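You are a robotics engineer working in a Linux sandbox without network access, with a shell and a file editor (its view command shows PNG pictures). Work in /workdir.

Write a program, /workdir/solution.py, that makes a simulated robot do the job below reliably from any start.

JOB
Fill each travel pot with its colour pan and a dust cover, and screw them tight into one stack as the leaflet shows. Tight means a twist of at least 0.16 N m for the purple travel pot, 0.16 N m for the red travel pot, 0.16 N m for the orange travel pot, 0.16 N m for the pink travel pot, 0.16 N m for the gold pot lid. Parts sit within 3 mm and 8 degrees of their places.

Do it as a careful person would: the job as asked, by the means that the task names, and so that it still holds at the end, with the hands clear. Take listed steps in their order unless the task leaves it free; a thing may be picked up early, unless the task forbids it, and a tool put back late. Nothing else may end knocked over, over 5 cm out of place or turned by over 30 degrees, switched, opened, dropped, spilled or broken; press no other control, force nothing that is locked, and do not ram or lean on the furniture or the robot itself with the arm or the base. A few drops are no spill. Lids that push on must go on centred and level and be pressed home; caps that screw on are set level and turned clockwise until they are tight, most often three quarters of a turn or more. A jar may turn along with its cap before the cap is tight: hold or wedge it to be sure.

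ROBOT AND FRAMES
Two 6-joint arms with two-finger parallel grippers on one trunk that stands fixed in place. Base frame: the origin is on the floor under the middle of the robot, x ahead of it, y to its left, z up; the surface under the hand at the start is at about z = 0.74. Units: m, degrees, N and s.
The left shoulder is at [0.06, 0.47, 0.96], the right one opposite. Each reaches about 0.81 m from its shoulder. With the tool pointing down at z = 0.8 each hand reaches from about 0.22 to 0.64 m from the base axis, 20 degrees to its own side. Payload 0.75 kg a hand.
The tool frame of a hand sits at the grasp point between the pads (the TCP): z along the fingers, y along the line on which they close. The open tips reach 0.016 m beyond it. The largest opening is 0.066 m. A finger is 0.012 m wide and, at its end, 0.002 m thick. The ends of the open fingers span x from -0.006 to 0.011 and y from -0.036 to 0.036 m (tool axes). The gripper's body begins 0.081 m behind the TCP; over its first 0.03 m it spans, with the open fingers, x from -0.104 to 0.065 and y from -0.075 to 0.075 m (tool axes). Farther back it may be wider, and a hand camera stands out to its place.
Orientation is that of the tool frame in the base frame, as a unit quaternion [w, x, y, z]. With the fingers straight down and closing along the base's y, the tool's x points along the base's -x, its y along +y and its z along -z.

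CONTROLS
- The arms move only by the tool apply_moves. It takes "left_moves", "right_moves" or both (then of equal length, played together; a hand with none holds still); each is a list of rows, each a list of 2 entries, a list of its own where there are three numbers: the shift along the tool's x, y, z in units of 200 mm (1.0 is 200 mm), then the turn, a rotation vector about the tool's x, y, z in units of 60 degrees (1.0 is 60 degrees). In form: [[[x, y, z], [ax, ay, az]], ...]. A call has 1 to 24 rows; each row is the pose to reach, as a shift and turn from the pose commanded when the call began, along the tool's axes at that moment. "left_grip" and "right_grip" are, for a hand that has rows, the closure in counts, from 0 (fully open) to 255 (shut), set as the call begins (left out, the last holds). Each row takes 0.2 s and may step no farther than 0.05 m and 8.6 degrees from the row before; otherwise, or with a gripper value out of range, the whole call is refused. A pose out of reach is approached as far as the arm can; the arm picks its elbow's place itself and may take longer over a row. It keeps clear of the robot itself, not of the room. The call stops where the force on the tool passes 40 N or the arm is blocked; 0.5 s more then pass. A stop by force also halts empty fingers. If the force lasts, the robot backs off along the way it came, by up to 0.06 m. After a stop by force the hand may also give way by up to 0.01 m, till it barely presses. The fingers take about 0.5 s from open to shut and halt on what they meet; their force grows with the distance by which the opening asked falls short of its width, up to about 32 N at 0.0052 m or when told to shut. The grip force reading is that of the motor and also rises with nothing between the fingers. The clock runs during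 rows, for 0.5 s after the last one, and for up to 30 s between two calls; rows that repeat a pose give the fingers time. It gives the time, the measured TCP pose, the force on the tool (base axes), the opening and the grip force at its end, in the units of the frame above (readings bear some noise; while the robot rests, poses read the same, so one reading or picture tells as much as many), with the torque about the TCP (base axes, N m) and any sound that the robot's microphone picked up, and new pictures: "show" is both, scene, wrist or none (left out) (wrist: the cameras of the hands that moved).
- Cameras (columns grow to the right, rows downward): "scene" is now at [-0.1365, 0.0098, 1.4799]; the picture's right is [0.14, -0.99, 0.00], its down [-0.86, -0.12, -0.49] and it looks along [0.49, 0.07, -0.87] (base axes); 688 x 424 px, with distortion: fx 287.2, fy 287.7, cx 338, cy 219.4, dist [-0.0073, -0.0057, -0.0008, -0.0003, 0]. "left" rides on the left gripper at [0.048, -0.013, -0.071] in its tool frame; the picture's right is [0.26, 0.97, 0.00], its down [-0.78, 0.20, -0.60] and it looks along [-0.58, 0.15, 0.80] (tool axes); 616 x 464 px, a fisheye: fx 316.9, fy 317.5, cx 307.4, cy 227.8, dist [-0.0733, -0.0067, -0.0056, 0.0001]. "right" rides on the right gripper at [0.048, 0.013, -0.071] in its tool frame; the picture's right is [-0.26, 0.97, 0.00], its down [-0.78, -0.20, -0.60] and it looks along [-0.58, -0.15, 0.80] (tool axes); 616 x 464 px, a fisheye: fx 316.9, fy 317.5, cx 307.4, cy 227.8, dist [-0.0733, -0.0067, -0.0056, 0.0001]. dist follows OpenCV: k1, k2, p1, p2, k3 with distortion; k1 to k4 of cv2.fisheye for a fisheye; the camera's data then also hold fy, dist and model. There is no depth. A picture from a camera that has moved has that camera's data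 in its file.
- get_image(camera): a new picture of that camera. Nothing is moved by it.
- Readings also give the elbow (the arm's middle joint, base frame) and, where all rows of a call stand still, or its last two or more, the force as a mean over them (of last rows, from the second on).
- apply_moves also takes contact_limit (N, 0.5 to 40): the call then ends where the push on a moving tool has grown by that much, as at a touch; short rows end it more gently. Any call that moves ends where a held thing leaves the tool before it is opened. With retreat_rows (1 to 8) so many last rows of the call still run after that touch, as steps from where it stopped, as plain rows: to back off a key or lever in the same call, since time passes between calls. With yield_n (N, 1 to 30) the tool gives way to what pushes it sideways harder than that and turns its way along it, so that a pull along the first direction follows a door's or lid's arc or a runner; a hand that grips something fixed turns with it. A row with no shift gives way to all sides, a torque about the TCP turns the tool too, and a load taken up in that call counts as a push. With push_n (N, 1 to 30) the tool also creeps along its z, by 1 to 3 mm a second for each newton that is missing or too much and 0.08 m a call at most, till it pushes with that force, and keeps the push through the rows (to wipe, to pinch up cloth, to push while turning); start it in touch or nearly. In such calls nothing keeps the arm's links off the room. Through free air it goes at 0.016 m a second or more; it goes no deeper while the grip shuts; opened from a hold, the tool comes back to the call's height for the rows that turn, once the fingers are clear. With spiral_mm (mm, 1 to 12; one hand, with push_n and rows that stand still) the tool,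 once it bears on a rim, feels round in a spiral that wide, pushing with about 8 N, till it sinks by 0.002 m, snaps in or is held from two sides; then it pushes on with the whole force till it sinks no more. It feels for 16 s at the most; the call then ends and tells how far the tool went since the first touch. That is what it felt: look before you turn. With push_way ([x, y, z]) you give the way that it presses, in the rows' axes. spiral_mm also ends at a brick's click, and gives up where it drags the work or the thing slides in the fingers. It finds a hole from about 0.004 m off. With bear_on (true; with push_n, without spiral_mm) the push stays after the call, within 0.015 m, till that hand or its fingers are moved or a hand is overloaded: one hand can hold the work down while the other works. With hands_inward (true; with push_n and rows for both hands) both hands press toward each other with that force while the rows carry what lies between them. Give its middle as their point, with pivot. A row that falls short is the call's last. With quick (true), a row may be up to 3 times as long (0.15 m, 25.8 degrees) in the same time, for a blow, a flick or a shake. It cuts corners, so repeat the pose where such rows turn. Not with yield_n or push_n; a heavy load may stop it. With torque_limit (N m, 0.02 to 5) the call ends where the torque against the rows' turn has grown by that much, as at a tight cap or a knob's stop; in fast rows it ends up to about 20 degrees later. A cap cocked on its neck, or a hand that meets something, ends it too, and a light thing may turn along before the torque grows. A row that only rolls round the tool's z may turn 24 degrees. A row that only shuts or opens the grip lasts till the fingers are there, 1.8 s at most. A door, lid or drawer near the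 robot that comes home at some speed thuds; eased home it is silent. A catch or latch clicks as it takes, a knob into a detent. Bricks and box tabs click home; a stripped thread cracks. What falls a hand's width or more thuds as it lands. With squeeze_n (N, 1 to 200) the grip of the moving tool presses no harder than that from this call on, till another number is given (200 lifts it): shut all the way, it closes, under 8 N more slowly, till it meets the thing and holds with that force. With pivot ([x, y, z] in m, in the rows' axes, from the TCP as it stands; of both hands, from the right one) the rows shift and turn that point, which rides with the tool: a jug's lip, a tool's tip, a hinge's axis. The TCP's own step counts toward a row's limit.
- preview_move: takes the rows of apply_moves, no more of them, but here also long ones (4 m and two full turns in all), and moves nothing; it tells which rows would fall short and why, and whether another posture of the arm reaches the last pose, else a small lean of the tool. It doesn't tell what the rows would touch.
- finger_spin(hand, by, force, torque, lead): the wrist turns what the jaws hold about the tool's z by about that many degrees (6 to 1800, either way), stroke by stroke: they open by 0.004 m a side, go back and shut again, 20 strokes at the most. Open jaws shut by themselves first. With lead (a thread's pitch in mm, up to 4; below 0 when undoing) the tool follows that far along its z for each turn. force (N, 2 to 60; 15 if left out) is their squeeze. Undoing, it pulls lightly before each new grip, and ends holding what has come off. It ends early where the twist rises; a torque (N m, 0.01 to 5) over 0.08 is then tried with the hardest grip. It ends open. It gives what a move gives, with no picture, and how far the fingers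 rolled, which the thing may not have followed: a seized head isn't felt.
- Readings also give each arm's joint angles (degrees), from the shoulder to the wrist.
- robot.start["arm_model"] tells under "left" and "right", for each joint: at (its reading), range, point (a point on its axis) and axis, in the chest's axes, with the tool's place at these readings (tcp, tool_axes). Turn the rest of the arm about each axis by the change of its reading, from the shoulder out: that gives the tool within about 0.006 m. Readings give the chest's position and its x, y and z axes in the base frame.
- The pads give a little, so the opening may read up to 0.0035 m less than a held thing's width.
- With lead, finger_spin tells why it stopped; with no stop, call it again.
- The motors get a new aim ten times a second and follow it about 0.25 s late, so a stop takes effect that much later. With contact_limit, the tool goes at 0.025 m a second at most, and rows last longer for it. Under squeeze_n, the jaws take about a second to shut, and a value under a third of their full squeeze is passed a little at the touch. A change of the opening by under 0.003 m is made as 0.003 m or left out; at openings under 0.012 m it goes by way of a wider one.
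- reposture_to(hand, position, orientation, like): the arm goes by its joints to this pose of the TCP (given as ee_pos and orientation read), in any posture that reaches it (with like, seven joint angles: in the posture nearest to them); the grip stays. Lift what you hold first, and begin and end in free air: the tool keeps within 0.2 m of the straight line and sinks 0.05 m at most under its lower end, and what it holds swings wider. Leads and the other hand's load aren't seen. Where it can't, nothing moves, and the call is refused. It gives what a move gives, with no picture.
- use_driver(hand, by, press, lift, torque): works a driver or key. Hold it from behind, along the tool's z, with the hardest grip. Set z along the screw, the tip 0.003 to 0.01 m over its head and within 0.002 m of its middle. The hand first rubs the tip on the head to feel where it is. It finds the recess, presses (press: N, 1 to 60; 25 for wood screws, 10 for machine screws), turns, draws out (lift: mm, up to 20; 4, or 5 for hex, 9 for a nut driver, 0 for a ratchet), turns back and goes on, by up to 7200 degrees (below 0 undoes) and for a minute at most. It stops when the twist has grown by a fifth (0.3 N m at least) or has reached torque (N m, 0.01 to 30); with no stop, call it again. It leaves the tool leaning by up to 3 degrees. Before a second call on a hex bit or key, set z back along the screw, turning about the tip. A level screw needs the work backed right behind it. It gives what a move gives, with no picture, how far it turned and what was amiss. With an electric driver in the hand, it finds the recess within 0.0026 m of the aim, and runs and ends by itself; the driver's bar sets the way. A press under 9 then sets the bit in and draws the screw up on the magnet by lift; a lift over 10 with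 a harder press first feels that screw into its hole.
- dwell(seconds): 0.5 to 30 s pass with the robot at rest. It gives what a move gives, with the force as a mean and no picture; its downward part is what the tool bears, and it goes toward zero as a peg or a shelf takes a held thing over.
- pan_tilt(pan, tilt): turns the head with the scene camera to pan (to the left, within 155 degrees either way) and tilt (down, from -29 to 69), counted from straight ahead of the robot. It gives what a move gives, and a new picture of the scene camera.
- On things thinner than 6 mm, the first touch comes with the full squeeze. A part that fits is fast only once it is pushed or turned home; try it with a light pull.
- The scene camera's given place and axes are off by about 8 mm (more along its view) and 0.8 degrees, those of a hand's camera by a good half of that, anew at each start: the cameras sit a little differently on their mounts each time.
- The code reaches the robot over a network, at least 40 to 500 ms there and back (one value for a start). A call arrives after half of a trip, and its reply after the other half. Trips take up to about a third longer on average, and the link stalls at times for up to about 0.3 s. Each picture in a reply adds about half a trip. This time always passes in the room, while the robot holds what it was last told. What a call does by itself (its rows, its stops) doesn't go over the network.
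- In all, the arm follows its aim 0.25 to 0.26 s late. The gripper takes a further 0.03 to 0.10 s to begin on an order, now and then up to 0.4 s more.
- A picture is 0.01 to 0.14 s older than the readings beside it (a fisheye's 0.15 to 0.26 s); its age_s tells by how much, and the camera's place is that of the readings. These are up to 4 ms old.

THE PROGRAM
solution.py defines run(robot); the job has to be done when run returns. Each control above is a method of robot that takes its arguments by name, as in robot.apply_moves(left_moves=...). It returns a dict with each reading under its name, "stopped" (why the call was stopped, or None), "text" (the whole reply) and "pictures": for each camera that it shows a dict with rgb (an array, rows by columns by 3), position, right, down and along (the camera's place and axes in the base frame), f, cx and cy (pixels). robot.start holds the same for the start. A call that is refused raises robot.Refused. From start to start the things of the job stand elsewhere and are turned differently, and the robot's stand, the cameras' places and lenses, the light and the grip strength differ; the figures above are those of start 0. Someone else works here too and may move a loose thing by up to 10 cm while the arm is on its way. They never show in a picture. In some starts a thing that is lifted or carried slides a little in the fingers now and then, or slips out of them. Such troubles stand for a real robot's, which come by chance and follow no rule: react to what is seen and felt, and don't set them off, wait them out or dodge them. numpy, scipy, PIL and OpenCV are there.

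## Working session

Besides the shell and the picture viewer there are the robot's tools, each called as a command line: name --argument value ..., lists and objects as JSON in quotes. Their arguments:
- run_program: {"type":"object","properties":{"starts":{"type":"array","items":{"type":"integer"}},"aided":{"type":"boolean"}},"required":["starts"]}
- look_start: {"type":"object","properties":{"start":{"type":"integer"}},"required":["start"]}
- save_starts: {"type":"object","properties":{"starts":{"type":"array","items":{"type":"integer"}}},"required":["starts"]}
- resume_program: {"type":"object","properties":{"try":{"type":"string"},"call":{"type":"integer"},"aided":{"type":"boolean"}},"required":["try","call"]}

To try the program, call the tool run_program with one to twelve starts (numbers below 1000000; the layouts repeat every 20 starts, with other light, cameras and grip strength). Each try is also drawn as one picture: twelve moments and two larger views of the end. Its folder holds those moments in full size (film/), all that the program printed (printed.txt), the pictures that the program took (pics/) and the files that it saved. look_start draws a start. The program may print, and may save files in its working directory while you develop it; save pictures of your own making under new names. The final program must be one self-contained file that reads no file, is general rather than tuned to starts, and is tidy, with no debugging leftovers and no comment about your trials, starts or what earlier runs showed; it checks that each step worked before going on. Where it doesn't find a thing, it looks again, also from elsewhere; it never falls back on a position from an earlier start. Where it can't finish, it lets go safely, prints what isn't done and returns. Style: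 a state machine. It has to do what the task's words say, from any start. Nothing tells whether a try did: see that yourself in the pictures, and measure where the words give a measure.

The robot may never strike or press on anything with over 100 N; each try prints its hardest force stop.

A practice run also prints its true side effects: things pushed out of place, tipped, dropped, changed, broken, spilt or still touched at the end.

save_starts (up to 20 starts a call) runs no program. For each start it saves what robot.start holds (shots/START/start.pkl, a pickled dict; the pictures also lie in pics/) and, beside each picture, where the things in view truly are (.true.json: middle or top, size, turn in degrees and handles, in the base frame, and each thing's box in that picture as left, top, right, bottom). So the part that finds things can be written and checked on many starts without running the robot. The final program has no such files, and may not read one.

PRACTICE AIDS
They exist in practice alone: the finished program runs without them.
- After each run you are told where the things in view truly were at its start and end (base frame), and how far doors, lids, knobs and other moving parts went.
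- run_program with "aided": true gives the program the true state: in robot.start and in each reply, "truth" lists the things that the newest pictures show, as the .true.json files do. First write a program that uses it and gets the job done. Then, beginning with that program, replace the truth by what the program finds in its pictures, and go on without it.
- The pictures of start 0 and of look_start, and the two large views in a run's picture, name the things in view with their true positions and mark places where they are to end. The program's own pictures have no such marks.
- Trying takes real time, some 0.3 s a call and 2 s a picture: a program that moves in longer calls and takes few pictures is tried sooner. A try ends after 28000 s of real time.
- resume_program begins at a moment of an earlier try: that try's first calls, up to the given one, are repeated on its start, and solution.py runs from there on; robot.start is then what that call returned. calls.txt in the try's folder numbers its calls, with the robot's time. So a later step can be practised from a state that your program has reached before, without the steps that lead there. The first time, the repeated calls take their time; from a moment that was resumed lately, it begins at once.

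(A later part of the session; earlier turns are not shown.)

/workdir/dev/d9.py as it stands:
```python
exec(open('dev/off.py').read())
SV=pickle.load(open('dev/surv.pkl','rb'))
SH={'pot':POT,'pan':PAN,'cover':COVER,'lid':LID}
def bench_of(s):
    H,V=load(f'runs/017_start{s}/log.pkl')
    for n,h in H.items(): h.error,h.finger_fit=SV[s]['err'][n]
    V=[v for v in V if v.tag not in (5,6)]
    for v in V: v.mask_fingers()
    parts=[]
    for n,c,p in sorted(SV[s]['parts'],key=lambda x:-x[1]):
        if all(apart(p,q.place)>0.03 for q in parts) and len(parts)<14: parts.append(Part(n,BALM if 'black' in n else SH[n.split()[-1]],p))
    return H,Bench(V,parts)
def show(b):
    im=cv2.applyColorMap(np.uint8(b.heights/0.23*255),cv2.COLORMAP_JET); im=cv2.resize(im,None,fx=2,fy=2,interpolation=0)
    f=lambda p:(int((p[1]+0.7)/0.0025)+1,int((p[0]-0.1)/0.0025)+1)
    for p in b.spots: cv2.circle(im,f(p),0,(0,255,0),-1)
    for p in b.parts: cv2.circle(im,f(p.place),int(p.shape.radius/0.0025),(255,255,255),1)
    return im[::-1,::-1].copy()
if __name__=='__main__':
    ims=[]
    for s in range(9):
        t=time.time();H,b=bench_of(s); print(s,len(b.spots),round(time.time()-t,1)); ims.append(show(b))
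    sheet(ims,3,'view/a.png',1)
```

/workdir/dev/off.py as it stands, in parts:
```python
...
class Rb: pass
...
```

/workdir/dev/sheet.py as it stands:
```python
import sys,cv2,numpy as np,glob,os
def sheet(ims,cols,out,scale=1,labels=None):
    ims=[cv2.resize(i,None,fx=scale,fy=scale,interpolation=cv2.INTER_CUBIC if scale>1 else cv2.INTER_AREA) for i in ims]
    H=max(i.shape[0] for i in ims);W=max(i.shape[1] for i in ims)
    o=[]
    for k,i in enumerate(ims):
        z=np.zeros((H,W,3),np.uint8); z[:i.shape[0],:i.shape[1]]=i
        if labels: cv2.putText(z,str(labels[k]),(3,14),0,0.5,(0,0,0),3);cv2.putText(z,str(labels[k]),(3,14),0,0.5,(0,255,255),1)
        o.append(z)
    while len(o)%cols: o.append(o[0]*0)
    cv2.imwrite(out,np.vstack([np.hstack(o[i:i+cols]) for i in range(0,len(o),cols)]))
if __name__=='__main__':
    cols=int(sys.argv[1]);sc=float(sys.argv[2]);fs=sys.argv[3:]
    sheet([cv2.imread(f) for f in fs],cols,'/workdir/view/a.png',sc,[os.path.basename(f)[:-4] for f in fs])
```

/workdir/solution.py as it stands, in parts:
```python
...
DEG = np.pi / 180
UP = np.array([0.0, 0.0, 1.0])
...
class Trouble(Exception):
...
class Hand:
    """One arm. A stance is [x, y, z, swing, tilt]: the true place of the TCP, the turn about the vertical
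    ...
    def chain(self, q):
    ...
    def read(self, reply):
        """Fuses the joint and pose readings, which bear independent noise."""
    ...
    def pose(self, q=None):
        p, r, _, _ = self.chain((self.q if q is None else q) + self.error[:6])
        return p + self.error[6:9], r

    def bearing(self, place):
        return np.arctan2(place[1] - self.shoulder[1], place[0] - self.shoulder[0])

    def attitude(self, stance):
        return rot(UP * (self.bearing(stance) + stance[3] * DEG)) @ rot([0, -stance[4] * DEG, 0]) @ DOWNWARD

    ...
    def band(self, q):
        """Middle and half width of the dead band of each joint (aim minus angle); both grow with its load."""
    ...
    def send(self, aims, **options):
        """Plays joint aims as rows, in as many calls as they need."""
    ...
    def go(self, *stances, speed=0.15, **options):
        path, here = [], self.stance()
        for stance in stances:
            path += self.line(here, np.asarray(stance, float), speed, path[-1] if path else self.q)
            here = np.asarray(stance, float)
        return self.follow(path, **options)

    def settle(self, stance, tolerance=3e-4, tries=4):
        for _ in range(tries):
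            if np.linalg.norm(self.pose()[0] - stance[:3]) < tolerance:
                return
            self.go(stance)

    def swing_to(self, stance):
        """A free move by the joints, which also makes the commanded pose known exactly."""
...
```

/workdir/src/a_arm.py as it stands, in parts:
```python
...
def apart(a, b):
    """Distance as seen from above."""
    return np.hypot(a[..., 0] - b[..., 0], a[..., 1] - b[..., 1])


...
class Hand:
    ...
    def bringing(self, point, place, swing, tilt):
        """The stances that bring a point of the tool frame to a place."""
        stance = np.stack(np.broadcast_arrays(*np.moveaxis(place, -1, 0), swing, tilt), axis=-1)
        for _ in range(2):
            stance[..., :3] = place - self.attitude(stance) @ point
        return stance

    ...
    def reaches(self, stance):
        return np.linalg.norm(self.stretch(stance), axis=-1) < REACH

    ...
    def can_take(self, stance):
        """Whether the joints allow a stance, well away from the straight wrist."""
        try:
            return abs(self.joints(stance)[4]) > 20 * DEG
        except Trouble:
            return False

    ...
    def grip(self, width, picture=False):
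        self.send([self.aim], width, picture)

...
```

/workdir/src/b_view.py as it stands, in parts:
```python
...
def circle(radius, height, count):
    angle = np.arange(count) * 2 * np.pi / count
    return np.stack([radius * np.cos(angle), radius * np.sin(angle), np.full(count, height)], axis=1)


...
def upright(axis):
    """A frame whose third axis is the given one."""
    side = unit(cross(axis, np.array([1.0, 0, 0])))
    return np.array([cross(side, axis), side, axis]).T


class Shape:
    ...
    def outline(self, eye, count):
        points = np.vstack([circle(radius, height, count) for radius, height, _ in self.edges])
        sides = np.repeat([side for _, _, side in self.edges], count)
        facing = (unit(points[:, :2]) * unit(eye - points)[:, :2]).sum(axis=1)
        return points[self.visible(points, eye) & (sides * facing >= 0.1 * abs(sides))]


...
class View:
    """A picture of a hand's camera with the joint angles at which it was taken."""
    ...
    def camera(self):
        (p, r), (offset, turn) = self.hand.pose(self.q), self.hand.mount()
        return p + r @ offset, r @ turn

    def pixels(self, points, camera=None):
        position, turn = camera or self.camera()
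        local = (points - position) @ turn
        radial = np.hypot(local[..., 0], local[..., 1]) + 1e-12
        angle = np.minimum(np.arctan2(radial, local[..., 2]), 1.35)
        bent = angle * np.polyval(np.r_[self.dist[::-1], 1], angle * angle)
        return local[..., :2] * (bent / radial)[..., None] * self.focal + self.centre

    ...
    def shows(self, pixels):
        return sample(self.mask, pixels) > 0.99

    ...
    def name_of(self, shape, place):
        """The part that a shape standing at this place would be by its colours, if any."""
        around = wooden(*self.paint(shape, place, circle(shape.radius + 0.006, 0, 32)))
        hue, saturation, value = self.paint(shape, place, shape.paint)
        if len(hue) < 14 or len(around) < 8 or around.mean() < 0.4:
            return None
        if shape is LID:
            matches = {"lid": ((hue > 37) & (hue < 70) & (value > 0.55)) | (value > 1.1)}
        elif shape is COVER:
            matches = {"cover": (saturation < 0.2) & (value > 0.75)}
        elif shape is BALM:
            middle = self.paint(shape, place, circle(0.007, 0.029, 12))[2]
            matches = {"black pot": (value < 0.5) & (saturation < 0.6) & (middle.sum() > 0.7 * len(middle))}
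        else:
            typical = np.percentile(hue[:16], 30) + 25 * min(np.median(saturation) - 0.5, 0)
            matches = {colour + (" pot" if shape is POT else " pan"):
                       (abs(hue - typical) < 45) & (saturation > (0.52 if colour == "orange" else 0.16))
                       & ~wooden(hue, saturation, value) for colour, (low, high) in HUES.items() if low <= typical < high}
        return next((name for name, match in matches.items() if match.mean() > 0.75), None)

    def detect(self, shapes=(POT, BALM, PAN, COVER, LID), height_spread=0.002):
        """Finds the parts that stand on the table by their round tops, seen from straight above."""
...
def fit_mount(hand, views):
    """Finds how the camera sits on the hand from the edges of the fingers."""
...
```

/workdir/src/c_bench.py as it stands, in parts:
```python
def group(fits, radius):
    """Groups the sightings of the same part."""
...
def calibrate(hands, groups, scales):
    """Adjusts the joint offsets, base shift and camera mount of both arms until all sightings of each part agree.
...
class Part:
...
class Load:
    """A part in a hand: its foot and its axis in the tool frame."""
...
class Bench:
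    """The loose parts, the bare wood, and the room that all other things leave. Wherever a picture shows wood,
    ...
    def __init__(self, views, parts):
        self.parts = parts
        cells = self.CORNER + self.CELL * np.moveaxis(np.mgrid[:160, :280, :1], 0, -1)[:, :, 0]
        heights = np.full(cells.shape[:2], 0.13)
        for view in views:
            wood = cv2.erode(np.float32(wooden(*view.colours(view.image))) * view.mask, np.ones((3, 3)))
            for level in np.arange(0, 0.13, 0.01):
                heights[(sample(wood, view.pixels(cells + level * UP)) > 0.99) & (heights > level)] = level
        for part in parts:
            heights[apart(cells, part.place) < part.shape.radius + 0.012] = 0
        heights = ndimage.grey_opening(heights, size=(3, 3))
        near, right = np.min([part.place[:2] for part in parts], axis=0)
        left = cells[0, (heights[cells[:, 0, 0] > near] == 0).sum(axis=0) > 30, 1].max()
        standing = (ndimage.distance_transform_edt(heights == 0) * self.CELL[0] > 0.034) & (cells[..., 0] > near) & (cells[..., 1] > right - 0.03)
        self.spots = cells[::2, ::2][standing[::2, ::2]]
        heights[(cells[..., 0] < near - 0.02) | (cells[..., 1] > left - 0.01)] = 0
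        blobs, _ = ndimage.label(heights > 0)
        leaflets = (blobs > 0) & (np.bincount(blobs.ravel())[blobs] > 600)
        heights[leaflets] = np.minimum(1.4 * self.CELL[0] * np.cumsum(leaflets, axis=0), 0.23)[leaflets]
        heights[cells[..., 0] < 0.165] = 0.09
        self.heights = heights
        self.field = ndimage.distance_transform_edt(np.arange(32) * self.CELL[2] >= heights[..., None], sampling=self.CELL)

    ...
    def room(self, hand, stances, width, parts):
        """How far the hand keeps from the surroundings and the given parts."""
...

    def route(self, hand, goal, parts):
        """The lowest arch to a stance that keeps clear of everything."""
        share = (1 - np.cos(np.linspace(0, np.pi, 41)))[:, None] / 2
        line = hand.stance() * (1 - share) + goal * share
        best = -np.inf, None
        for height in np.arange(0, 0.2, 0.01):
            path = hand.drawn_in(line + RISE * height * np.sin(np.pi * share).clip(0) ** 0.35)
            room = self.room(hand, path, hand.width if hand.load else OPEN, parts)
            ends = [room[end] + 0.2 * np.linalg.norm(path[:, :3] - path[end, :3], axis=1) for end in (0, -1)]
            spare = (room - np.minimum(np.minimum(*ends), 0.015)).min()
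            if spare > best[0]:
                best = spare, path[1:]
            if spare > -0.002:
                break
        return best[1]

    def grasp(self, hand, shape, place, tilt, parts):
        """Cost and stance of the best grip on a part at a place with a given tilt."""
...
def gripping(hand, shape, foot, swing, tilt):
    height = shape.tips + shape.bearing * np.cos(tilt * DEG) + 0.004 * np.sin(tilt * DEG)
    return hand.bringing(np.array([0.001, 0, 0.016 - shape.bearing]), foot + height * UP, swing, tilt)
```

View /workdir/view/a.png

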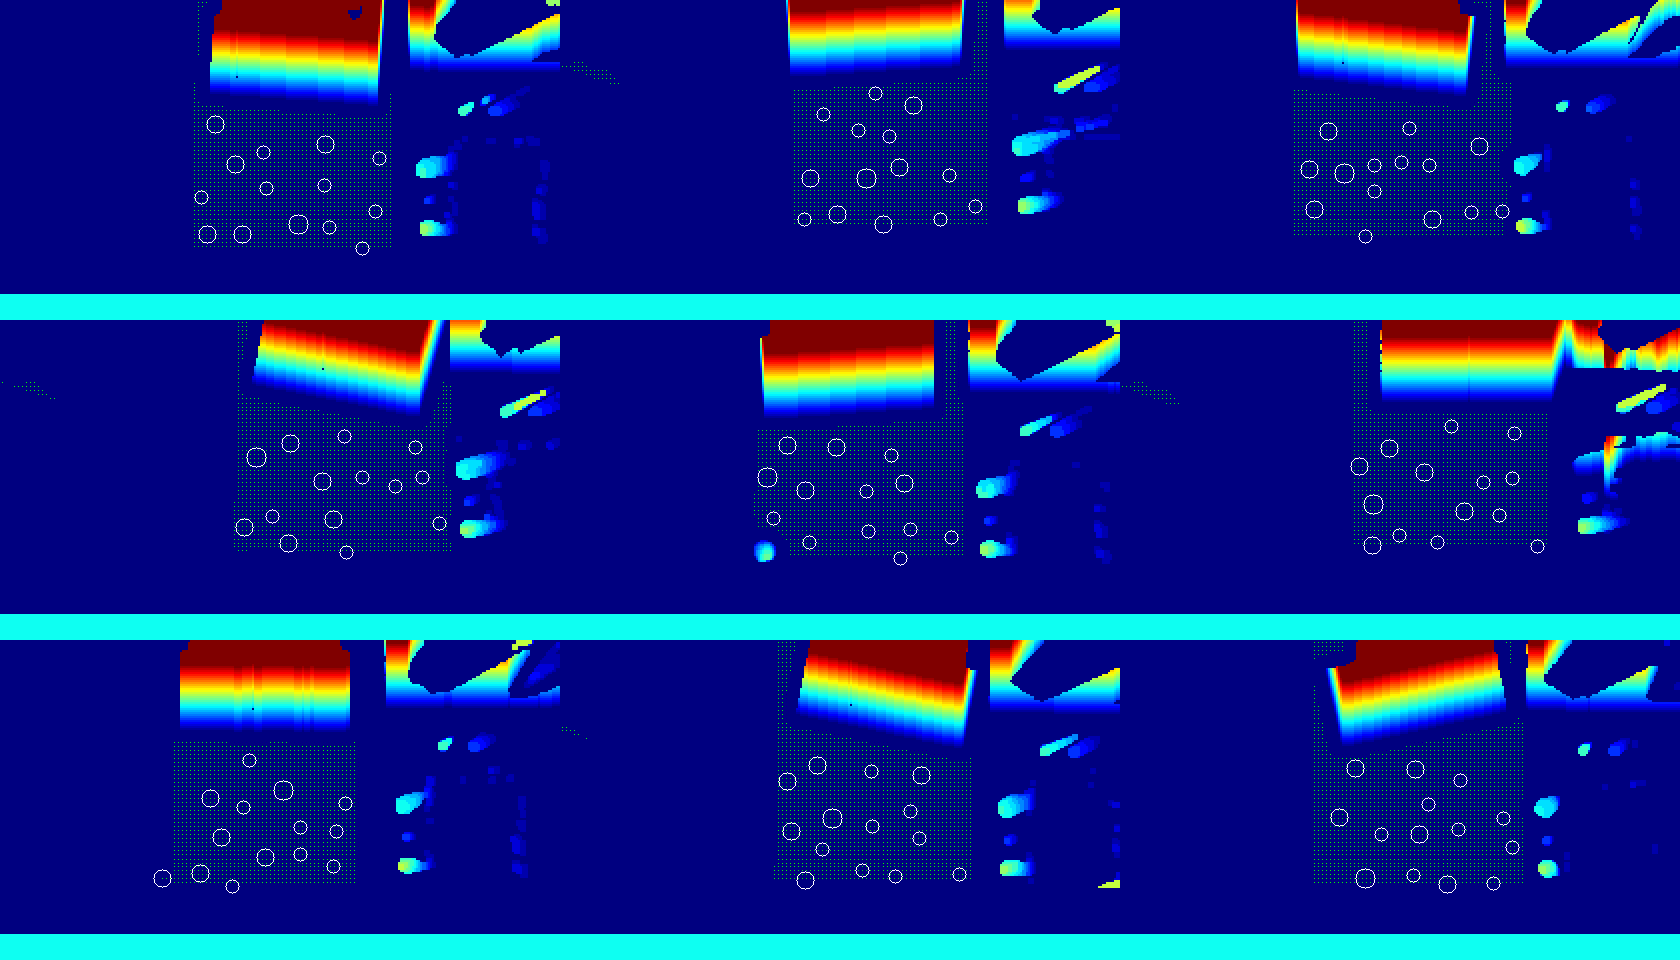

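```bash
cd /workdir && python3 - <<'EOF'
s=open('src/c_bench.py').read()
s=s.replace('''        standing = (ndimage.distance_transform_edt(heights == 0) * self.CELL[0] > 0.034) & (cells[..., 0] > near) & (cells[..., 1] > right - 0.03)
''','''        standing = ndimage.distance_transform_edt(heights == 0) * self.CELL[0] > 0.034
        standing &= (cells[..., 0] > near) & (cells[..., 1] > right - 0.03) & (cells[..., 1] < left)
''')
s=s.replace('''        blobs, _ = ndimage.label(heights > 0)
        leaflets = (blobs > 0) & (np.bincount(blobs.ravel())[blobs] > 600)
''','''        blobs, _ = ndimage.label(heights > 0.125)
        leaflets = ndimage.binary_dilation((blobs > 0) & (np.bincount(blobs.ravel())[blobs] > 400), iterations=4) & (heights > 0)
''')
s=s.replace('''    def route(self, hand''','''    def sightings(self, view, stack):
        """What a picture shows on the table, apart from the stack and what it hides."""
        eye, found = view.camera()[0], []
        for fit in view.detect():
            line = fit.place + fit.shape.height * UP + np.linspace(0, 1, 60)[:, None] * (eye - fit.place - fit.shape.height * UP)
            if not (stack and ((apart(line, stack.place) < 0.03) & (line[:, 2] < TABLE + stack.height + 0.015)).any()):
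                found.append(fit)
        return found

    def route(self, hand''')
open('src/c_bench.py','w').write(s)
EOF
cat > src/d_job.py <<'EOF'


STEPS = [name for colour in ("purple", "red", "orange", "pink") for name in (colour + " pot", colour + " pan", "cover")] + ["lid"]
PITCH, THREAD, FLOOR = 25.5 * MM, 4.0 * MM, 9.0 * MM
FULL_HEIGHT = 4 * PITCH + POT.height + 0.006
TILTS = (0, 8, 15, 21, 27, 33, 39, 45)
# Stances of the left hand; the right one takes their mirror images.
PARK = np.array([0.25, 0.4, 1.02, 0, 0])
LOOKOUTS = np.array([[0.33, 0.22, 0.95, 43, 0], [0.45, 0.24, 0.95, 30, 0], [0.57, 0.2, 0.94, 25, 15], [0.47, 0.02, 0.93, -20, 22],
                     [0.4, 0.1, 0.9, -70, 0], [0.34, 0.03, 0.9, 100, 0]])


def mirrored(hand, stance):
    return stance * [1, hand.side, 1, hand.side, 1]


class Job:
    """The state machine. Each state does one step, checks it and returns the next state."""

    def __init__(self, robot):
        self.robot = robot
        self.hands = [Hand(robot, "left"), Hand(robot, "right")]
        self.parked = dict.fromkeys(self.hands, False)
        self.bench = self.site = self.builder = self.holder = self.stack = None
        self.done = 0

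    def run(self):
        state = self.survey
        while state:
            state = state()

    # Moves

    def park(self, hand):
        if not self.parked[hand]:
            hand.go(*self.bench.route(hand, mirrored(hand, PARK), self.bench.parts), speed=0.25)
            self.parked[hand] = True

    def travel(self, hand, goal, **options):
        self.park(self.hands[hand is self.hands[0]])
        self.parked[hand] = False
        parts = self.bench.others(hand.load and hand.load.part)
        hand.go(*self.bench.route(hand, goal, parts), speed=0.15 if hand.load else 0.22, **options)

    def pick(self, hand, part, stance):
        shape = part.shape
        self.travel(hand, stance + HOVER * RISE, width=OPEN, picture=True)
        found = [fit for fit in self.bench.sightings(View(hand), self.stack) if fit.name == part.name and apart(fit.place, part.place) < 0.008]
        if not found:
            raise Trouble("the %s is not where it was" % part.name)
        foot = found[0].place
        part.place = np.r_[foot[:2], TABLE]
        stance = gripping(hand, shape, foot, *stance[3:])
        hand.go(stance, width=shape.opening)
        hand.settle(stance, 0.001, 0.001)
        self.close(hand, part, foot)
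        hand.go(stance + 0.03 * RISE)

    def close(self, hand, part, foot):
        hand.grip(0)
        if not -0.004 < hand.width - part.shape.width < 0.002:
            raise Trouble("no proper hold on the %s" % part.name)
        hand.load = Load(hand, part, foot)
        hand.load.foot[1] = 0

    def weigh_up(self, hand, view):
        """Measures how the load lies in the fingers."""
        load, (position, turn) = hand.load, hand.pose()
        fit = view.fit(load.part.shape, position + turn @ load.foot, turn @ load.axis, (0.002, 0.002, 0.002), 0.03, (5, 3, 2))
        return fit

    def put(self, hand, spot, swing):
        load, tilt = hand.load, hand.stance()[4]
        self.travel(hand, hand.bringing(load.foot, spot, swing, tilt) + 0.03 * RISE, picture=True)
        self.weigh_up(hand, View(hand))
        stance = hand.bringing(load.foot, spot, swing, tilt)
        hand.go(stance - 0.0005 * RISE)
        self.let_go(hand, load.part.shape.opening)
        load.part.place = spot
        hand.go(stance + HOVER * RISE)

    def let_go(self, hand, width):
        hand.grip(width)
        hand.load = None

    # Plans

    def best_grasp(self, part, hands, tilts, parts):
        options = [(*self.bench.grasp(hand, part.shape, part.place, tilt, parts), hand) for hand in hands for tilt in tilts]
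        return min(options, key=lambda option: option[0])

    def tower(self, place):
        return Part("stack", POT, place, FULL_HEIGHT)

    def plan_move(self, part, spots, costs, later=None):
        """The cheapest way to carry a part to one of the spots: hand, grip, spot and the swing there."""
        others, best = self.bench.others(part), (np.inf, None)
        for hand in self.hands:
            for tilt in TILTS:
                cost, stance = self.bench.grasp(hand, part.shape, part.place, tilt, others)
                if cost >= best[0]:
                    continue
                within = np.flatnonzero(hand.reaches(gripping(hand, part.shape, spots, 0, tilt) + HOVER * RISE))
                for k in within[np.argsort(costs[within])][:40:5]:
                    more, there = self.bench.grasp(hand, part.shape, spots[k], tilt, others)
                    if later:
                        more += self.bench.grasp(self.builder, part.shape, spots[k], 0, others + later)[0]
                    if cost + more + costs[k] < best[0]:
                        best = cost + more + costs[k], (hand, stance, spots[k], there[3])
        return best[1]

    def plan_staging(self, part, later):
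        spots = self.bench.spots[self.builder.reaches(gripping(self.builder, part.shape, self.bench.spots, 0, 0) + (HOVER + 0.02) * RISE)]
        gaps = np.min([apart(spots, other.place) - other.shape.radius for other in self.bench.others(part)], axis=0) - part.shape.radius
        free = (gaps > 0.016) & (apart(spots, self.site) > 0.1) & (apart(spots, part.place) > 0.02)
        costs = 3 * apart(spots, part.place) + 25 * np.maximum(0.04 - gaps, 0)
        return self.plan_move(part, spots[free], costs[free], later)

    def holding(self, holder, place, height):
        return holder.bringing(np.zeros(3), np.r_[place[:2], height], 0, 90)

    def backed_off(self, hand, stance, distance):
        return stance - np.r_[distance * hand.attitude(stance)[:, 2], 0, 0]

    def hold_height(self, holder, place, parts, lowest=TABLE + 0.08):
        """The lowest height at which a level hand gets at the stack."""
        for height in np.arange(lowest, TABLE + 0.125, 0.005):
            stance = self.holding(holder, place, height)
            way = np.array([self.backed_off(holder, stance, d) + RISE * max(d - 0.04, 0) for d in np.arange(0, 0.09, 0.02)])
            if self.bench.room(holder, way, OPEN, parts).min() > 0.008 and holder.can_take(way[0]) and holder.can_take(way[-1]):
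                return height
        return None

    # States

    def survey(self):
        views = [View(hand) for hand in self.hands]
        for hand in self.hands:
            hand.swing_to(mirrored(hand, PARK))
        for hand in self.hands:
            for stance in LOOKOUTS:
                hand.go(mirrored(hand, stance), speed=0.25, picture=True)
                views.append(View(hand))
            if hand is self.hands[0]:
                hand.go(mirrored(hand, PARK), speed=0.25)
                self.parked[hand] = True
            fit_mount(hand, [view for view in views if view.hand is hand])
        calibrate(self.hands, group([fit for view in views for fit in view.detect((POT, BALM, PAN), 0.012)], 0.15), (100, 50, 25, 12, 6, 3, 3))
        for _ in range(2):
            groups = group([fit for view in views for fit in view.detect(height_spread=0.003)], 0.008)
            places, _ = calibrate(self.hands, groups, (6, 3, 3, 3))
        parts, wanted = [], ["black pot"] + STEPS
        for members, place in sorted(zip(groups, places), key=lambda pair: -sum(fit.support for fit in pair[0])):
            if members[0].name in wanted and all(apart(place, part.place) > 0.03 for part in parts):
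                wanted.remove(members[0].name)
                parts.append(Part(members[0].name, members[0].shape, place))
        if wanted:
            raise Trouble("missing " + ", ".join(wanted))
        self.bench = Bench(views, parts)
        return self.choose_site

    def choose_site(self):
        bench, base = self.bench, next(part for part in self.bench.parts if part.name == "black pot")
        spots, options = np.vstack([bench.spots, base.place]), []
        crowd = sum(np.clip((0.125 - apart(spots, part.place)) / 0.05, 0, 1) * 0.3
                    + (apart(spots, part.place) < (0.068 if part.name == STEPS[0] else 0.095)) for part in bench.others(base))
        for builder, holder in (self.hands, self.hands[::-1]):
            far = sum(not builder.reaches(gripping(builder, part.shape, part.place, 0, 0) + HOVER * RISE) for part in bench.parts)
            out, across = apart(spots, builder.shoulder), apart(spots, holder.shoulder)
            costs = crowd + 0.8 * far + 0.5 * (apart(spots, base.place) > 0) + 4 * out + 2 * abs(across - 0.6)
            options += [(costs[k], spots[k], builder, holder) for k in np.flatnonzero((out < 0.55) & (across > 0.49) & (across < 0.74))]
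        for _, spot, builder, holder in sorted(options, key=lambda option: option[0]):
            sweep = gripping(builder, POT, spot + PITCH * UP, np.arange(-180.0, 180, 20), 0)
            if bench.room(builder, sweep, OPEN, []).min() > 0.02 and (self.hold_height(holder, spot, []) or np.inf) < TABLE + 0.09:
                self.site, self.builder, self.holder = spot, builder, holder
                return self.clear_site
        raise Trouble("no place to build the stack")

    def clear_site(self):
        base, tower = next(part for part in self.bench.parts if part.name == "black pot"), self.tower(self.site)
        for part in self.bench.others(base):
            later = [self.tower(self.site)]
            later[0].height = POT.height + PITCH * ((STEPS.index(part.name) + 2) // 3 if part.name != "cover" else 4)
            if apart(part.place, self.site) < 0.066 or self.best_grasp(part, self.hands, TILTS, self.bench.others(part, base) + later)[0] > 3.5:
                return self.carry(part, self.plan_staging(part, later), self.clear_site)
        if apart(base.place, self.site) > 0.01:
            plan = self.plan_move(base, self.site[None], np.zeros(1)) or self.plan_staging(base, [])
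            return self.carry(base, plan, self.clear_site)
        self.stack = base
        return self.fetch

    def carry(self, part, plan, then):
        if not plan:
            raise Trouble("no way to move the " + part.name)
        hand, stance, spot, swing = plan
        self.pick(hand, part, stance)
        self.put(hand, spot, swing)
        return then

    def fetch(self):
        if self.done == len(STEPS):
            return self.finish
        parts = [part for part in self.bench.parts if part.name == STEPS[self.done]]
        options = [(*self.best_grasp(part, [self.builder], [0], self.bench.others(part)), part) for part in parts]
        cost, stance, _, part = min(options, key=lambda option: option[0] + 5 * apart(option[3].place, self.site))
        if cost > 3.5:
            part = min(parts, key=lambda part: apart(part.place, self.builder.shoulder))
            return self.carry(part, self.plan_staging(part, [self.tower(self.site)][:0] or [self.stack]), self.fetch)
        self.pick(self.builder, part, stance)
        return self.insert

    def top(self):
        """Shape and foot of the top pot of the stack."""
        pots = (self.done + 2) // 3
        return POT if pots else BALM, self.stack.place + pots * PITCH * UP

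    def over_stack(self, hand, tip):
        """A stance that shows the stack's top beside what is held."""
        shape, foot = self.top()
        stances = hand.bringing(np.array([0.03, 0, tip + 0.022]), foot + shape.height * UP, np.arange(-120.0, 121, 15), 0)
        costs = abs(stances[:, 3]) / 90 + 100 * ~hand.reaches(stances) + 100 * np.maximum(0.015 - self.bench.room(hand, stances, OPEN, self.bench.others(self.stack, hand.load and hand.load.part)), 0)
        return stances[costs.argmin()]

    def insert(self):
        hand, load = self.builder, self.builder.load
        shape, foot = self.top()
        lookout = self.over_stack(hand, load.foot[2])
        self.travel(hand, lookout, picture=True)
        view = View(hand)
        held = self.weigh_up(hand, view)
        fit = self.find_top(view, shape, foot)
        foot = fit.place
        self.stack.place = np.r_[foot[:2], TABLE]
        part = load.part
        depth = {PAN: 0.0035, COVER: POT.height - FLOOR - PAN.height - 0.002}.get(part.shape, POT.height - PITCH - THREAD + 0.0005)
        above = hand.bringing(load.foot, foot + (shape.height + 0.005) * UP, lookout[3], 0)
        hand.go(above + 0.012 * RISE, above, speed=0.1)
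        hand.settle(above, 0.0005, 0.002)
        hand.go(above - (0.005 + depth) * RISE, picture=True)
        self.weigh_up(hand, View(hand))
        self.let_go(hand, part.shape.width + 0.008 if part.shape is COVER else part.shape.opening)
        self.bench.parts.remove(part)
        hand.go(above + 0.018 * RISE)
        self.done += 1
        self.stack.height = self.top()[1][2] + POT.height - TABLE
        hand.go(self.over_stack(hand, 0.022), width=OPEN, picture=True)
        View(hand)
        return self.fetch if part.shape in (PAN, COVER) else self.run_down

    def find_top(self, view, shape, foot):
        return view.fit(shape, foot, spread=(0.003, 0.003, 0.002), reaches=(7, 4, 2, 2))

    def run_down(self):
        hand = self.builder
        lid = self.done == len(STEPS)
        shape, foot = (LID, self.stack.place + 5 * PITCH * UP) if lid else self.top()
        part = Part("stack", shape, foot)
        for stroke in range(2):
            rest = THREAD * (1 - 300 * stroke / 515)
            fit = self.find_top(View(hand), shape, foot + rest * UP)
            foot = np.r_[fit.place[:2], foot[2]]
            stance = gripping(hand, shape, foot + rest * UP, 150, 0)
            self.travel(hand, stance + 0.035 * RISE)
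            hand.go(stance)
            hand.settle(stance, 0.0007, 0.001)
            self.close(hand, part, foot + rest * UP)
            press = 0.004
            rests = np.maximum(rest - THREAD * np.linspace(0, 300, 11) / 515, 0)
            turns = gripping(hand, shape, foot + (rests[:, None] - press) * UP, np.linspace(150, -150, 11), 0)
            hand.go(turns[0], free=False)
            hand.go(*turns[1:], speed=0.05, free=False)
            hand.go(hand.stance(), free=False)
            self.let_go(hand, OPEN)
            hand.go(hand.stance() + 0.035 * RISE)
            hand.go(self.over_stack(hand, 0.022), picture=True)
        fit = self.find_top(View(hand), shape, foot)
        self.stack.place = np.r_[fit.place[:2], TABLE]
        return self.tighten

    def tighten(self):
        hand, holder = self.builder, self.holder
        lid = self.done == len(STEPS)
        shape, foot = (LID, self.stack.place + 5 * PITCH * UP) if lid else self.top()
        height = self.hold_height(holder, foot, self.bench.others(self.stack), max(TABLE + 0.08, foot[2] - 0.018))
        lift = height + 0.018 - foot[2]
        lift *= lift > 0.002
        facing = (holder.bearing(foot) - hand.bearing(foot)) / DEG
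        stance = gripping(hand, shape, foot, facing + 25, 0)
        self.travel(hand, stance + 0.035 * RISE)
        hand.go(stance)
        hand.settle(stance, 0.0007, 0.001)
        hold = self.holding(holder, foot, height)
        holder.swing_to(self.backed_off(holder, hold, 0.085) + 0.06 * RISE)
        self.parked[holder] = False
        self.close(hand, Part("stack", shape, foot), foot)
        if lift:
            hand.go(stance + lift * RISE)
        position, turn = hand.pose()
        hold = self.holding(holder, position + turn @ hand.load.foot, height)
        holder.go(self.backed_off(holder, hold, 0.045), picture=True)
        View(holder)
        holder.go(hold)
        holder.settle(hold, 0.001, 0.002)
        holder.grip(0, picture=True)
        View(holder)
        self.twist(hand)
        holder.grip(OPEN)
        holder.go(self.backed_off(holder, hold, 0.045), self.backed_off(holder, hold, 0.085) + 0.06 * RISE)
        if lift:
            hand.go(hand.bringing(hand.load.foot, foot - 0.0005 * UP, hand.stance()[3], 0))
        self.let_go(hand, OPEN)
        holder.swing_to(mirrored(holder, PARK))
        self.parked[holder] = True
        hand.go(hand.stance() + 0.035 * RISE)
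        hand.go(self.over_stack(hand, 0.022), picture=True)
        fit = self.find_top(View(hand), shape, foot)
        self.stack.place = np.r_[fit.place[:2], TABLE]
        return self.fetch

    def twist(self, hand):
        way = np.array([0, 0, 0, 0, 0, 1.0]) * np.sign(hand.chain(hand.q)[2][5] @ -UP)
        for _ in range(16):
            hand.send([hand.aim + way * 4 * DEG] * 2)
            if (hand.aim - hand.q) @ way > 3.3 * DEG:
                break
        hand.send([hand.aim + way * ((hand.q - hand.aim) @ way)] * 2)

    def finish(self):
        for hand in self.hands:
            self.park(hand)


def run(robot):
    Job(robot).run()
EOF
cat > dev/hook.py <<'EOF'


# ---- development hooks
import pickle as _pk, time as _t, traceback as _tb, functools as _ft
np.set_printoptions(precision=2,suppress=True,linewidth=220)
_LOG=[]; _J=[None]; _OUT=open('trace.txt','w'); _ST=['']
def _p(*a): print(*a,file=_OUT,flush=True)
def _short(n):
    if 'dust' in n: return 'cover'
    if 'gold' in n: return 'lid'
    if 'travel' in n or 'balm' in n or 'colour pan' in n: return n.split()[0]+' '+n.split()[-1]
_vi=View.__init__
def _view(self,hand):
    _vi(self,hand)
    if _LOG and _LOG[-1]['reply'] is hand.reply and _LOG[-1]['hand']==hand.name: return
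    pic=dict(hand.reply['pictures'][hand.name]); j=_J[0]
    pic['rgb']=cv2.imencode('.png',pic['rgb'])[1]
    L=hand.load
    _LOG.append(dict(reply=hand.reply,hand=hand.name,q=hand.q.copy(),width=hand.width,pic=pic,truth=hand.reply.get('truth'),tag=_ST[0] if hand.reply is not hand.robot.start else 'start',error=hand.error.copy(),
        load=L and (L.part.name,L.foot.copy(),L.axis.copy()),done=j and j.done,stack=j and j.stack and j.stack.place.copy(),parts=j and j.bench and [(p.name,p.place.copy()) for p in j.bench.parts]))
    s=''
    if j and j.stack is not None and hand.reply.get('truth'):
        T=[t for t in hand.reply['truth'] if _short(t['name']) and apart(np.array(t['centre']),j.stack.place)<0.03]
        s=' | '.join(f"{_short(t['name'])} {np.round(np.array(t['centre'])*1000).astype(int)} t{t['tilt']} y{t['yaw']:.0f}" for t in sorted(T,key=lambda t:t['centre'][2])[-3:])
    _p(f'   view {len(_LOG)-1} {hand.name}',s)
View.__init__=_view
_hr=Hand.read; _N=[0]
def _read(self,reply):
    _hr(self,reply)
    if hasattr(self,'aim'):
        _N[0]+=1
        ex=[l for l in reply['text'].split('\n') if l and not l.startswith(('left_','right_','clock','chest','head','taken','left joints','right joints'))]
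        _p(f"  #{_N[0]} {reply['clock']} {self.name[0]} st {self.stance()*[1000,1000,1000,1,1]} w {self.width*1000:.1f} F {reply[self.name+'_wrist_force']} M {reply[self.name+'_moment']}",ex or '',reply['stopped'] or '')
Hand.read=_read
_hg=Hand.go
def _go(self,*st,**k):
    _hg(self,*st,**k); _p('     miss',(self.stance()-st[-1])*[1000,1000,1000,1,1],'lag',(self.aim-self.q-self.band(self.q)[0])/DEG)
Hand.go=_go
_hs=Hand.send
def _send(self,aims,*a,**k):
    _hs(self,aims,*a,**k)
    if _ST[0]=='twist': _p('     lag',(self.aim-self.q-self.band(self.q)[0])/DEG)
Hand.send=_send
def _wrap(name):
    f=getattr(Job,name)
    @_ft.wraps(f)
    def g(self,*a,**k):
        _J[0]=self; old=_ST[0]; _ST[0]=name
        d=' '.join(getattr(x,'name','') for x in a if hasattr(x,'name') and x.name)
        if name not in _QUIET: _p(name.upper(),self.done,d)
        try: r=f(self,*a,**k)
        finally: _ST[0]=old
        if isinstance(r,Fit):
            h=r.view.hand; p,R=h.pose()
            if name=='weigh_up': _p('   held: support %.2f'%r.support,'foot',1000*R.T@(r.place-p),'was',1000*h.load.foot,'axis',R.T@r.axis/DEG,'was',h.load.axis/DEG)
            else: _p('   top: support %.2f'%r.support,1000*r.place,'moved',1000*(r.place-a[2]),'axis',r.axis[:2]/DEG)
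        if name=='choose_site': _p('site',self.site,self.builder.name)
        return r
    setattr(Job,name,g)
_QUIET=('weigh_up','find_top')
for _n in 'survey resurvey choose_site clear_site fetch pick put insert check run_down tighten twist finish recover weigh_up find_top inspect'.split():
    if hasattr(Job,_n): _wrap(_n)
_run=run
def run(robot):
    t=_t.time()
    try: _run(robot)
    except BaseException as e:
        _p(_tb.format_exc()); print('ERR',repr(e),_tb.extract_tb(e.__traceback__)[-1][1:3])
    print('done',_J[0].done,'calls',_N[0],'views',len(_LOG),'real %.0f'%(_t.time()-t))
    for v in _LOG: del v['reply']
    _pk.dump(dict(log=_LOG,start={k:v for k,v in robot.start.items() if k!='pictures'}),open('log.pkl','wb'))
EOF
cat > mk.sh <<'EOF'
#!/bin/sh
cd /workdir; cat src/a_*.py src/b_*.py src/c_*.py src/d_*.py "$@" > solution.py; python3 -c "import ast;ast.parse(open('solution.py').read())"; wc -l solution.py
EOF
chmod +x mk.sh
cat > dev/p1.py <<'EOF'
exec(open('dev/d9.py').read().split("if __name__")[0]); exec(open('src/d_job.py').read())
class Dry(Job):
    def __init__(s,H,b):
        s.hands=list(H.values()); s.bench=b; s.done=0; s.stack=None; s.out=[]
    def pick(s,hand,part,st): s.held=part; s.out.append(f'{hand.name[0]}:{part.name}@{st[3]:.0f}/{st[4]:.0f}')
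    def put(s,hand,spot,swing): s.held.place=spot; s.out[-1]+=f'->{spot[:2]}'
    def insert(s):
        s.bench.parts.remove(s.held); s.done+=1; s.stack.height=s.top()[1][2]+POT.height-TABLE
        if s.held.shape in (POT,LID):
            f=s.stack.place[2]+PITCH*((s.done+2)//3); h=s.hold_height(s.holder,s.site,s.bench.others(s.stack),max(TABLE+0.08,f-0.018)); s.out.append(f'H{h and round(h,3)}')
        return s.fetch
    def finish(s): pass
for s in map(int,sys.argv[1:]):
    H,b=bench_of(s)
    if len(b.parts)<14: continue
    j=Dry(H,b); st=j.choose_site; t=time.time()
    try:
        while st and len(j.out)<60: st=st()
    except Trouble as e: print('TROUBLE',e)
    print(s,j.builder.name,j.site[:2],len(j.out)-18,'%.0fs'%(time.time()-t),' '.join(o for o in j.out if '->' in o or o[0]=='H'))
EOF
python3 dev/p1.py 0 1 2 3 5 6 7 8 9
```

```text
0 left [0.3  0.21] 10 3s l:orange pot@0/0->[0.4  0.11] r:black pot@0/8->[0.37 0.01] l:black pot@-50/0->[0.3  0.21] H0.845 r:purple pan@0/0->[0.28 0.01] H0.82 l:red pan@0/15->[0.49 0.08] r:cover@0/0->[0.35 0.04] H0.82 r:orange pan@0/0->[0.29 0.02] r:cover@0/0->[0.28 0.02] l:pink pot@0/8->[0.57 0.18] H0.824 r:cover@0/0->[0.41 0.  ] H0.849
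1 right [ 0.34 -0.11] 7 1s H0.82 l:purple pan@0/33->[ 0.42 -0.01] H0.82 l:red pan@0/0->[0.34 0.04] r:orange pot@0/15->[ 0.59 -0.22] H0.82 r:orange pan@0/8->[ 0.54 -0.14] r:cover@0/21->[ 0.53 -0.12] l:pink pot@0/0->[0.39 0.01] H0.824 r:cover@-10/45->[ 0.56 -0.18] H0.849
2 left [0.31 0.21] 9 3s l:pink pot@0/0->[0.4  0.26] r:black pot@0/0->[0.35 0.01] l:black pot@0/0->[0.31 0.21] r:purple pot@0/0->[ 0.33 -0.05] H0.825 H0.825 l:cover@0/15->[0.45 0.03] H0.82 r:orange pan@0/0->[ 0.31 -0.06] r:cover@0/27->[0.47 0.05] H0.824 r:pink pan@0/0->[0.41 0.  ] r:cover@-120/8->[ 0.31 -0.06] H0.849
3 right [ 0.45 -0.09] 6 1s r:black pot@0/0->[ 0.45 -0.09] H0.845 r:purple pan@0/15->[ 0.58 -0.2 ] r:red pot@0/33->[ 0.54 -0.14] H0.845 l:orange pot@0/0->[0.33 0.05] H0.845 H0.829 l:cover@20/0->[0.37 0.02] l:lid@0/21->[0.38 0.01] H0.849
5 right [ 0.34 -0.1 ] 7 2s r:cover@0/0->[ 0.43 -0.05] r:black pot@0/8->[ 0.34 -0.1 ] r:purple pot@0/8->[ 0.5 -0.1] H0.82 l:red pot@0/8->[0.36 0.01] H0.82 H0.82 l:pink pot@0/33->[ 0.48 -0.07] H0.824 r:cover@0/27->[ 0.56 -0.17] l:lid@0/0->[0.39 0.01] H0.849
6 left [0.34 0.04] 8 2s l:black pot@0/0->[0.34 0.04] H0.82 r:purple pan@0/0->[ 0.29 -0.06] H0.82 r:red pan@10/0->[ 0.3  -0.06] H0.82 l:orange pan@0/27->[0.53 0.12] r:cover@0/0->[ 0.3  -0.06] H0.824 r:pink pan@0/0->[ 0.3  -0.06] r:cover@0/0->[ 0.3  -0.06] r:lid@0/21->[0.46 0.05] H0.849
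7 right [ 0.3  -0.18] 9 2s r:red pan@0/0->[ 0.39 -0.28] r:black pot@0/0->[ 0.3  -0.18] l:purple pot@0/0->[0.31 0.01] H0.825 l:red pot@130/0->[ 0.35 -0.04] H0.825 l:orange pot@0/27->[ 0.47 -0.07] H0.825 l:pink pot@0/0->[0.3  0.06] H0.824 r:pink pan@0/15->[ 0.53 -0.12] l:cover@0/0->[0.35 0.04] l:lid@0/8->[ 0.42 -0.01] H0.849
8 right [ 0.3  -0.21] 7 2s r:red pan@0/0->[ 0.36 -0.11] r:black pot@0/0->[ 0.3  -0.21] H0.82 l:red pot@0/15->[ 0.41 -0.04] H0.82 l:orange pot@0/0->[ 0.38 -0.02] H0.82 r:pink pot@0/27->[ 0.54 -0.14] H0.824 l:cover@0/0->[0.38 0.02] l:lid@0/0->[0.3  0.06] H0.849
TROUBLE no way to move the purple pot
9 right [ 0.38 -0.18] -16 1s r:red pan@0/0->[ 0.48 -0.21] r:black pot@-10/39->[ 0.38 -0.18]
```

```bash
cd /workdir && ./mk.sh dev/hook.py
```

```text
1106 solution.py
```

run_program --starts '[1]' --aided true

```text
start 1: the program ran to its end; ended at 84 s after 20 calls; force stops 0; side effects: none; picture: runs/018_start1/film.png
truly, at the start (base frame, m): black balm pot middle [0.333, -0.113, 0.756], turned 122.0 degrees; purple colour pan middle [0.607, 0.036, 0.745], turned -15.0 degrees; dust cover middle [0.66, -0.095, 0.745], turned 35.0 degrees; red colour pan middle [0.345, 0.083, 0.745], turned -162.0 degrees; dust cover middle [0.568, -0.051, 0.745], turned -90.0 degrees; orange colour pan middle [0.552, -0.131, 0.745], turned -5.0 degrees; dust cover middle [0.376, -0.342, 0.745], turned -83.0 degrees; pink colour pan middle [0.454, -0.28, 0.745], turned 142.0 degrees; dust cover middle [0.344, -0.257, 0.745], turned 16.0 degrees; purple travel pot middle [0.475, -0.154, 0.756], turned -106.0 degrees; red travel pot middle [0.359, 0.001, 0.756], turned 175.0 degrees; orange travel pot middle [0.63, -0.19, 0.756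], turned -85.0 degrees; pink travel pot middle [0.447, 0.068, 0.756], turned 173.0 degrees; gold pot lid middle [0.449, -0.073, 0.746], turned -124.0 degrees; micellar water bottle middle [0.378, -0.47, 0.791], turned -90.0 degrees; white bottle cap middle [0.448, -0.47, 0.749], turned -90.0 degrees
truly, at the end (base frame, m): black balm pot middle [0.333, -0.113, 0.756], turned 122.0 degrees; purple colour pan middle [0.607, 0.036, 0.745], turned -15.0 degrees; dust cover middle [0.66, -0.095, 0.745], turned 35.0 degrees; red colour pan middle [0.345, 0.083, 0.745], turned -162.0 degrees; dust cover middle [0.568, -0.051, 0.745], turned -90.0 degrees; orange colour pan middle [0.552, -0.131, 0.745], turned -5.0 degrees; dust cover middle [0.376, -0.342, 0.745], turned -83.0 degrees; pink colour pan middle [0.454, -0.28, 0.745], turned 142.0 degrees; dust cover middle [0.344, -0.257, 0.745], turned 16.0 degrees; purple travel pot middle [0.475, -0.154, 0.756], turned -106.0 degrees; red travel pot middle [0.359, 0.001, 0.756], turned 175.0 degrees; orange travel pot middle [0.63, -0.19, 0.756], turned -85.0 degrees; pink travel pot middle [0.447, 0.068, 0.756], turned 173.0 degrees; gold pot lid middle [0.449, -0.073, 0.746], turned -124.0 degrees; cotton pad jar middle [0.528, -0.465, 0.773], turned -90.0 degrees; white bottle cap middle [0.448, -0.47, 0.749], turned -90.0 degrees
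ERR Trouble('the purple pot is not where it was') (751, 'pick')
done 0 calls 20 views 15 real 102
```

```bash
cd /workdir && ls runs/018_start1 && tail -22 runs/018_start1/trace.txt | cut -c1-200 && cat > dev/rl.py <<'EOF'
exec(open('dev/off.py').read()); exec(open('src/d_job.py').read())
def rload(run,which=None):
    path=glob.glob(f'runs/{run}*/log.pkl')[0]
    D=pickle.load(open(path,'rb')); r=Rb(); r.start=dict(D['start']); r.start['pictures']={v['hand']:v['pic'] for v in D['log'] if v['tag']=='start'}
    H={n:Hand(r,n) for n in('left','right')}; V={}
    last={v['hand']:v['error'] for v in D['log']}
    for n,h in H.items(): h.error=last[n].copy()
    for k,v in enumerate(D['log']):
        if which is not None and not (k in which if not callable(which) else which(k,v)): continue
        h=H[v['hand']]; h.q=v['q']; h.width=v['width']; pic=dict(v['pic']); pic['rgb']=cv2.imdecode(pic['rgb'],1); h.reply=dict(pictures={h.name:pic}); V[k]=View(h); V[k].log=v; V[k].tag=v['tag']; V[k].rgb=pic['rgb']
    return H,V
def overlay(v,fits,sc=1):
    im=cv2.cvtColor(v.rgb,cv2.COLOR_RGB2BGR)
    im=cv2.resize(im,None,fx=sc,fy=sc,interpolation=cv2.INTER_CUBIC)
    for f in fits:
        if f is None: continue
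        T=upright(f.axis)
        P=f.shape.outline(T.T@(v.camera()[0]-f.place),int(30*sc))@T.T+f.place
        px=v.pixels(P); uv=(px+0.5)*sc-0.5
        for u,sh in zip(uv,v.shows(px)): cv2.circle(im,tuple(np.round(u*16).astype(int).tolist()),12,(0,255,0) if sh else (255,100,0),-1,cv2.LINE_AA,4)
        cv2.putText(im,'%s %.2f'%(f.name or '',f.support),tuple((uv.min(0)-[0,4]).astype(int).tolist()),0,0.45,(255,0,0),1,cv2.LINE_AA)
    return im
if __name__=='__main__' and len(sys.argv)>3 and sys.argv[1]=='show':
    ks=list(map(int,sys.argv[3:])); H,V=rload(sys.argv[2],ks)
    sheet([overlay(V[k],V[k].detect()) for k in ks],min(3,len(ks)),'view/a.png',1,[f'{k} {V[k].tag}' for k in ks])
EOF
python3 dev/rl.py show 018 14
```

```text
calls.txt
film
film.png
log.pkl
pics
printed.txt
solution.py
trace.txt
Traceback (most recent call last):
  File "solution.py", line 1101, in run
    try: _run(robot)
         ~~~~^^^^^^^
  File "solution.py", line 1035, in run
    Job(robot).run()
    ~~~~~~~~~~~~~~^^
  File "solution.py", line 731, in run
    state = state()
  File "solution.py", line 1086, in g
    try: r=f(self,*a,**k)
           ~^^^^^^^^^^^^^
  File "solution.py", line 910, in fetch
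    self.pick(self.builder, part, stance)
    ~~~~~~~~~^^^^^^^^^^^^^^^^^^^^^^^^^^^^
  File "solution.py", line 1086, in g
    try: r=f(self,*a,**k)
           ~^^^^^^^^^^^^^
  File "solution.py", line 751, in pick
    raise Trouble("the %s is not where it was" % part.name)
<run_path>.Trouble: the purple pot is not where it was
```

View /workdir/view/a.png

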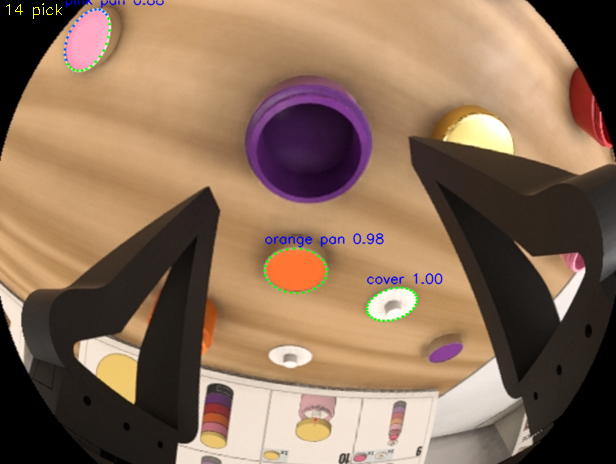

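```bash
cd /workdir && cat > dev/t1.py <<'EOF'
exec(open('dev/rl.py').read())
H,V=rload('018',[14]); v=V[14]
p=dict(v.log['parts'])['purple pot']
f=v.fit(POT,p,reaches=(6,3,2,2)); print(f.support,1000*(f.place-p),v.name_of(POT,f.place),v.camera()[0])
a=overlay(v,[f],5)[60*5:220*5,230*5:390*5]; b=overlay(v,[],5)[60*5:220*5,230*5:390*5]
b=np.uint8(255*(b/255)**0.6)
sheet([a,b],2,'view/a.png')
EOF
python3 dev/t1.py
```

```text
0.9296875 [-0.98 -0.5   0.21] None [ 0.44 -0.17  0.88]
```

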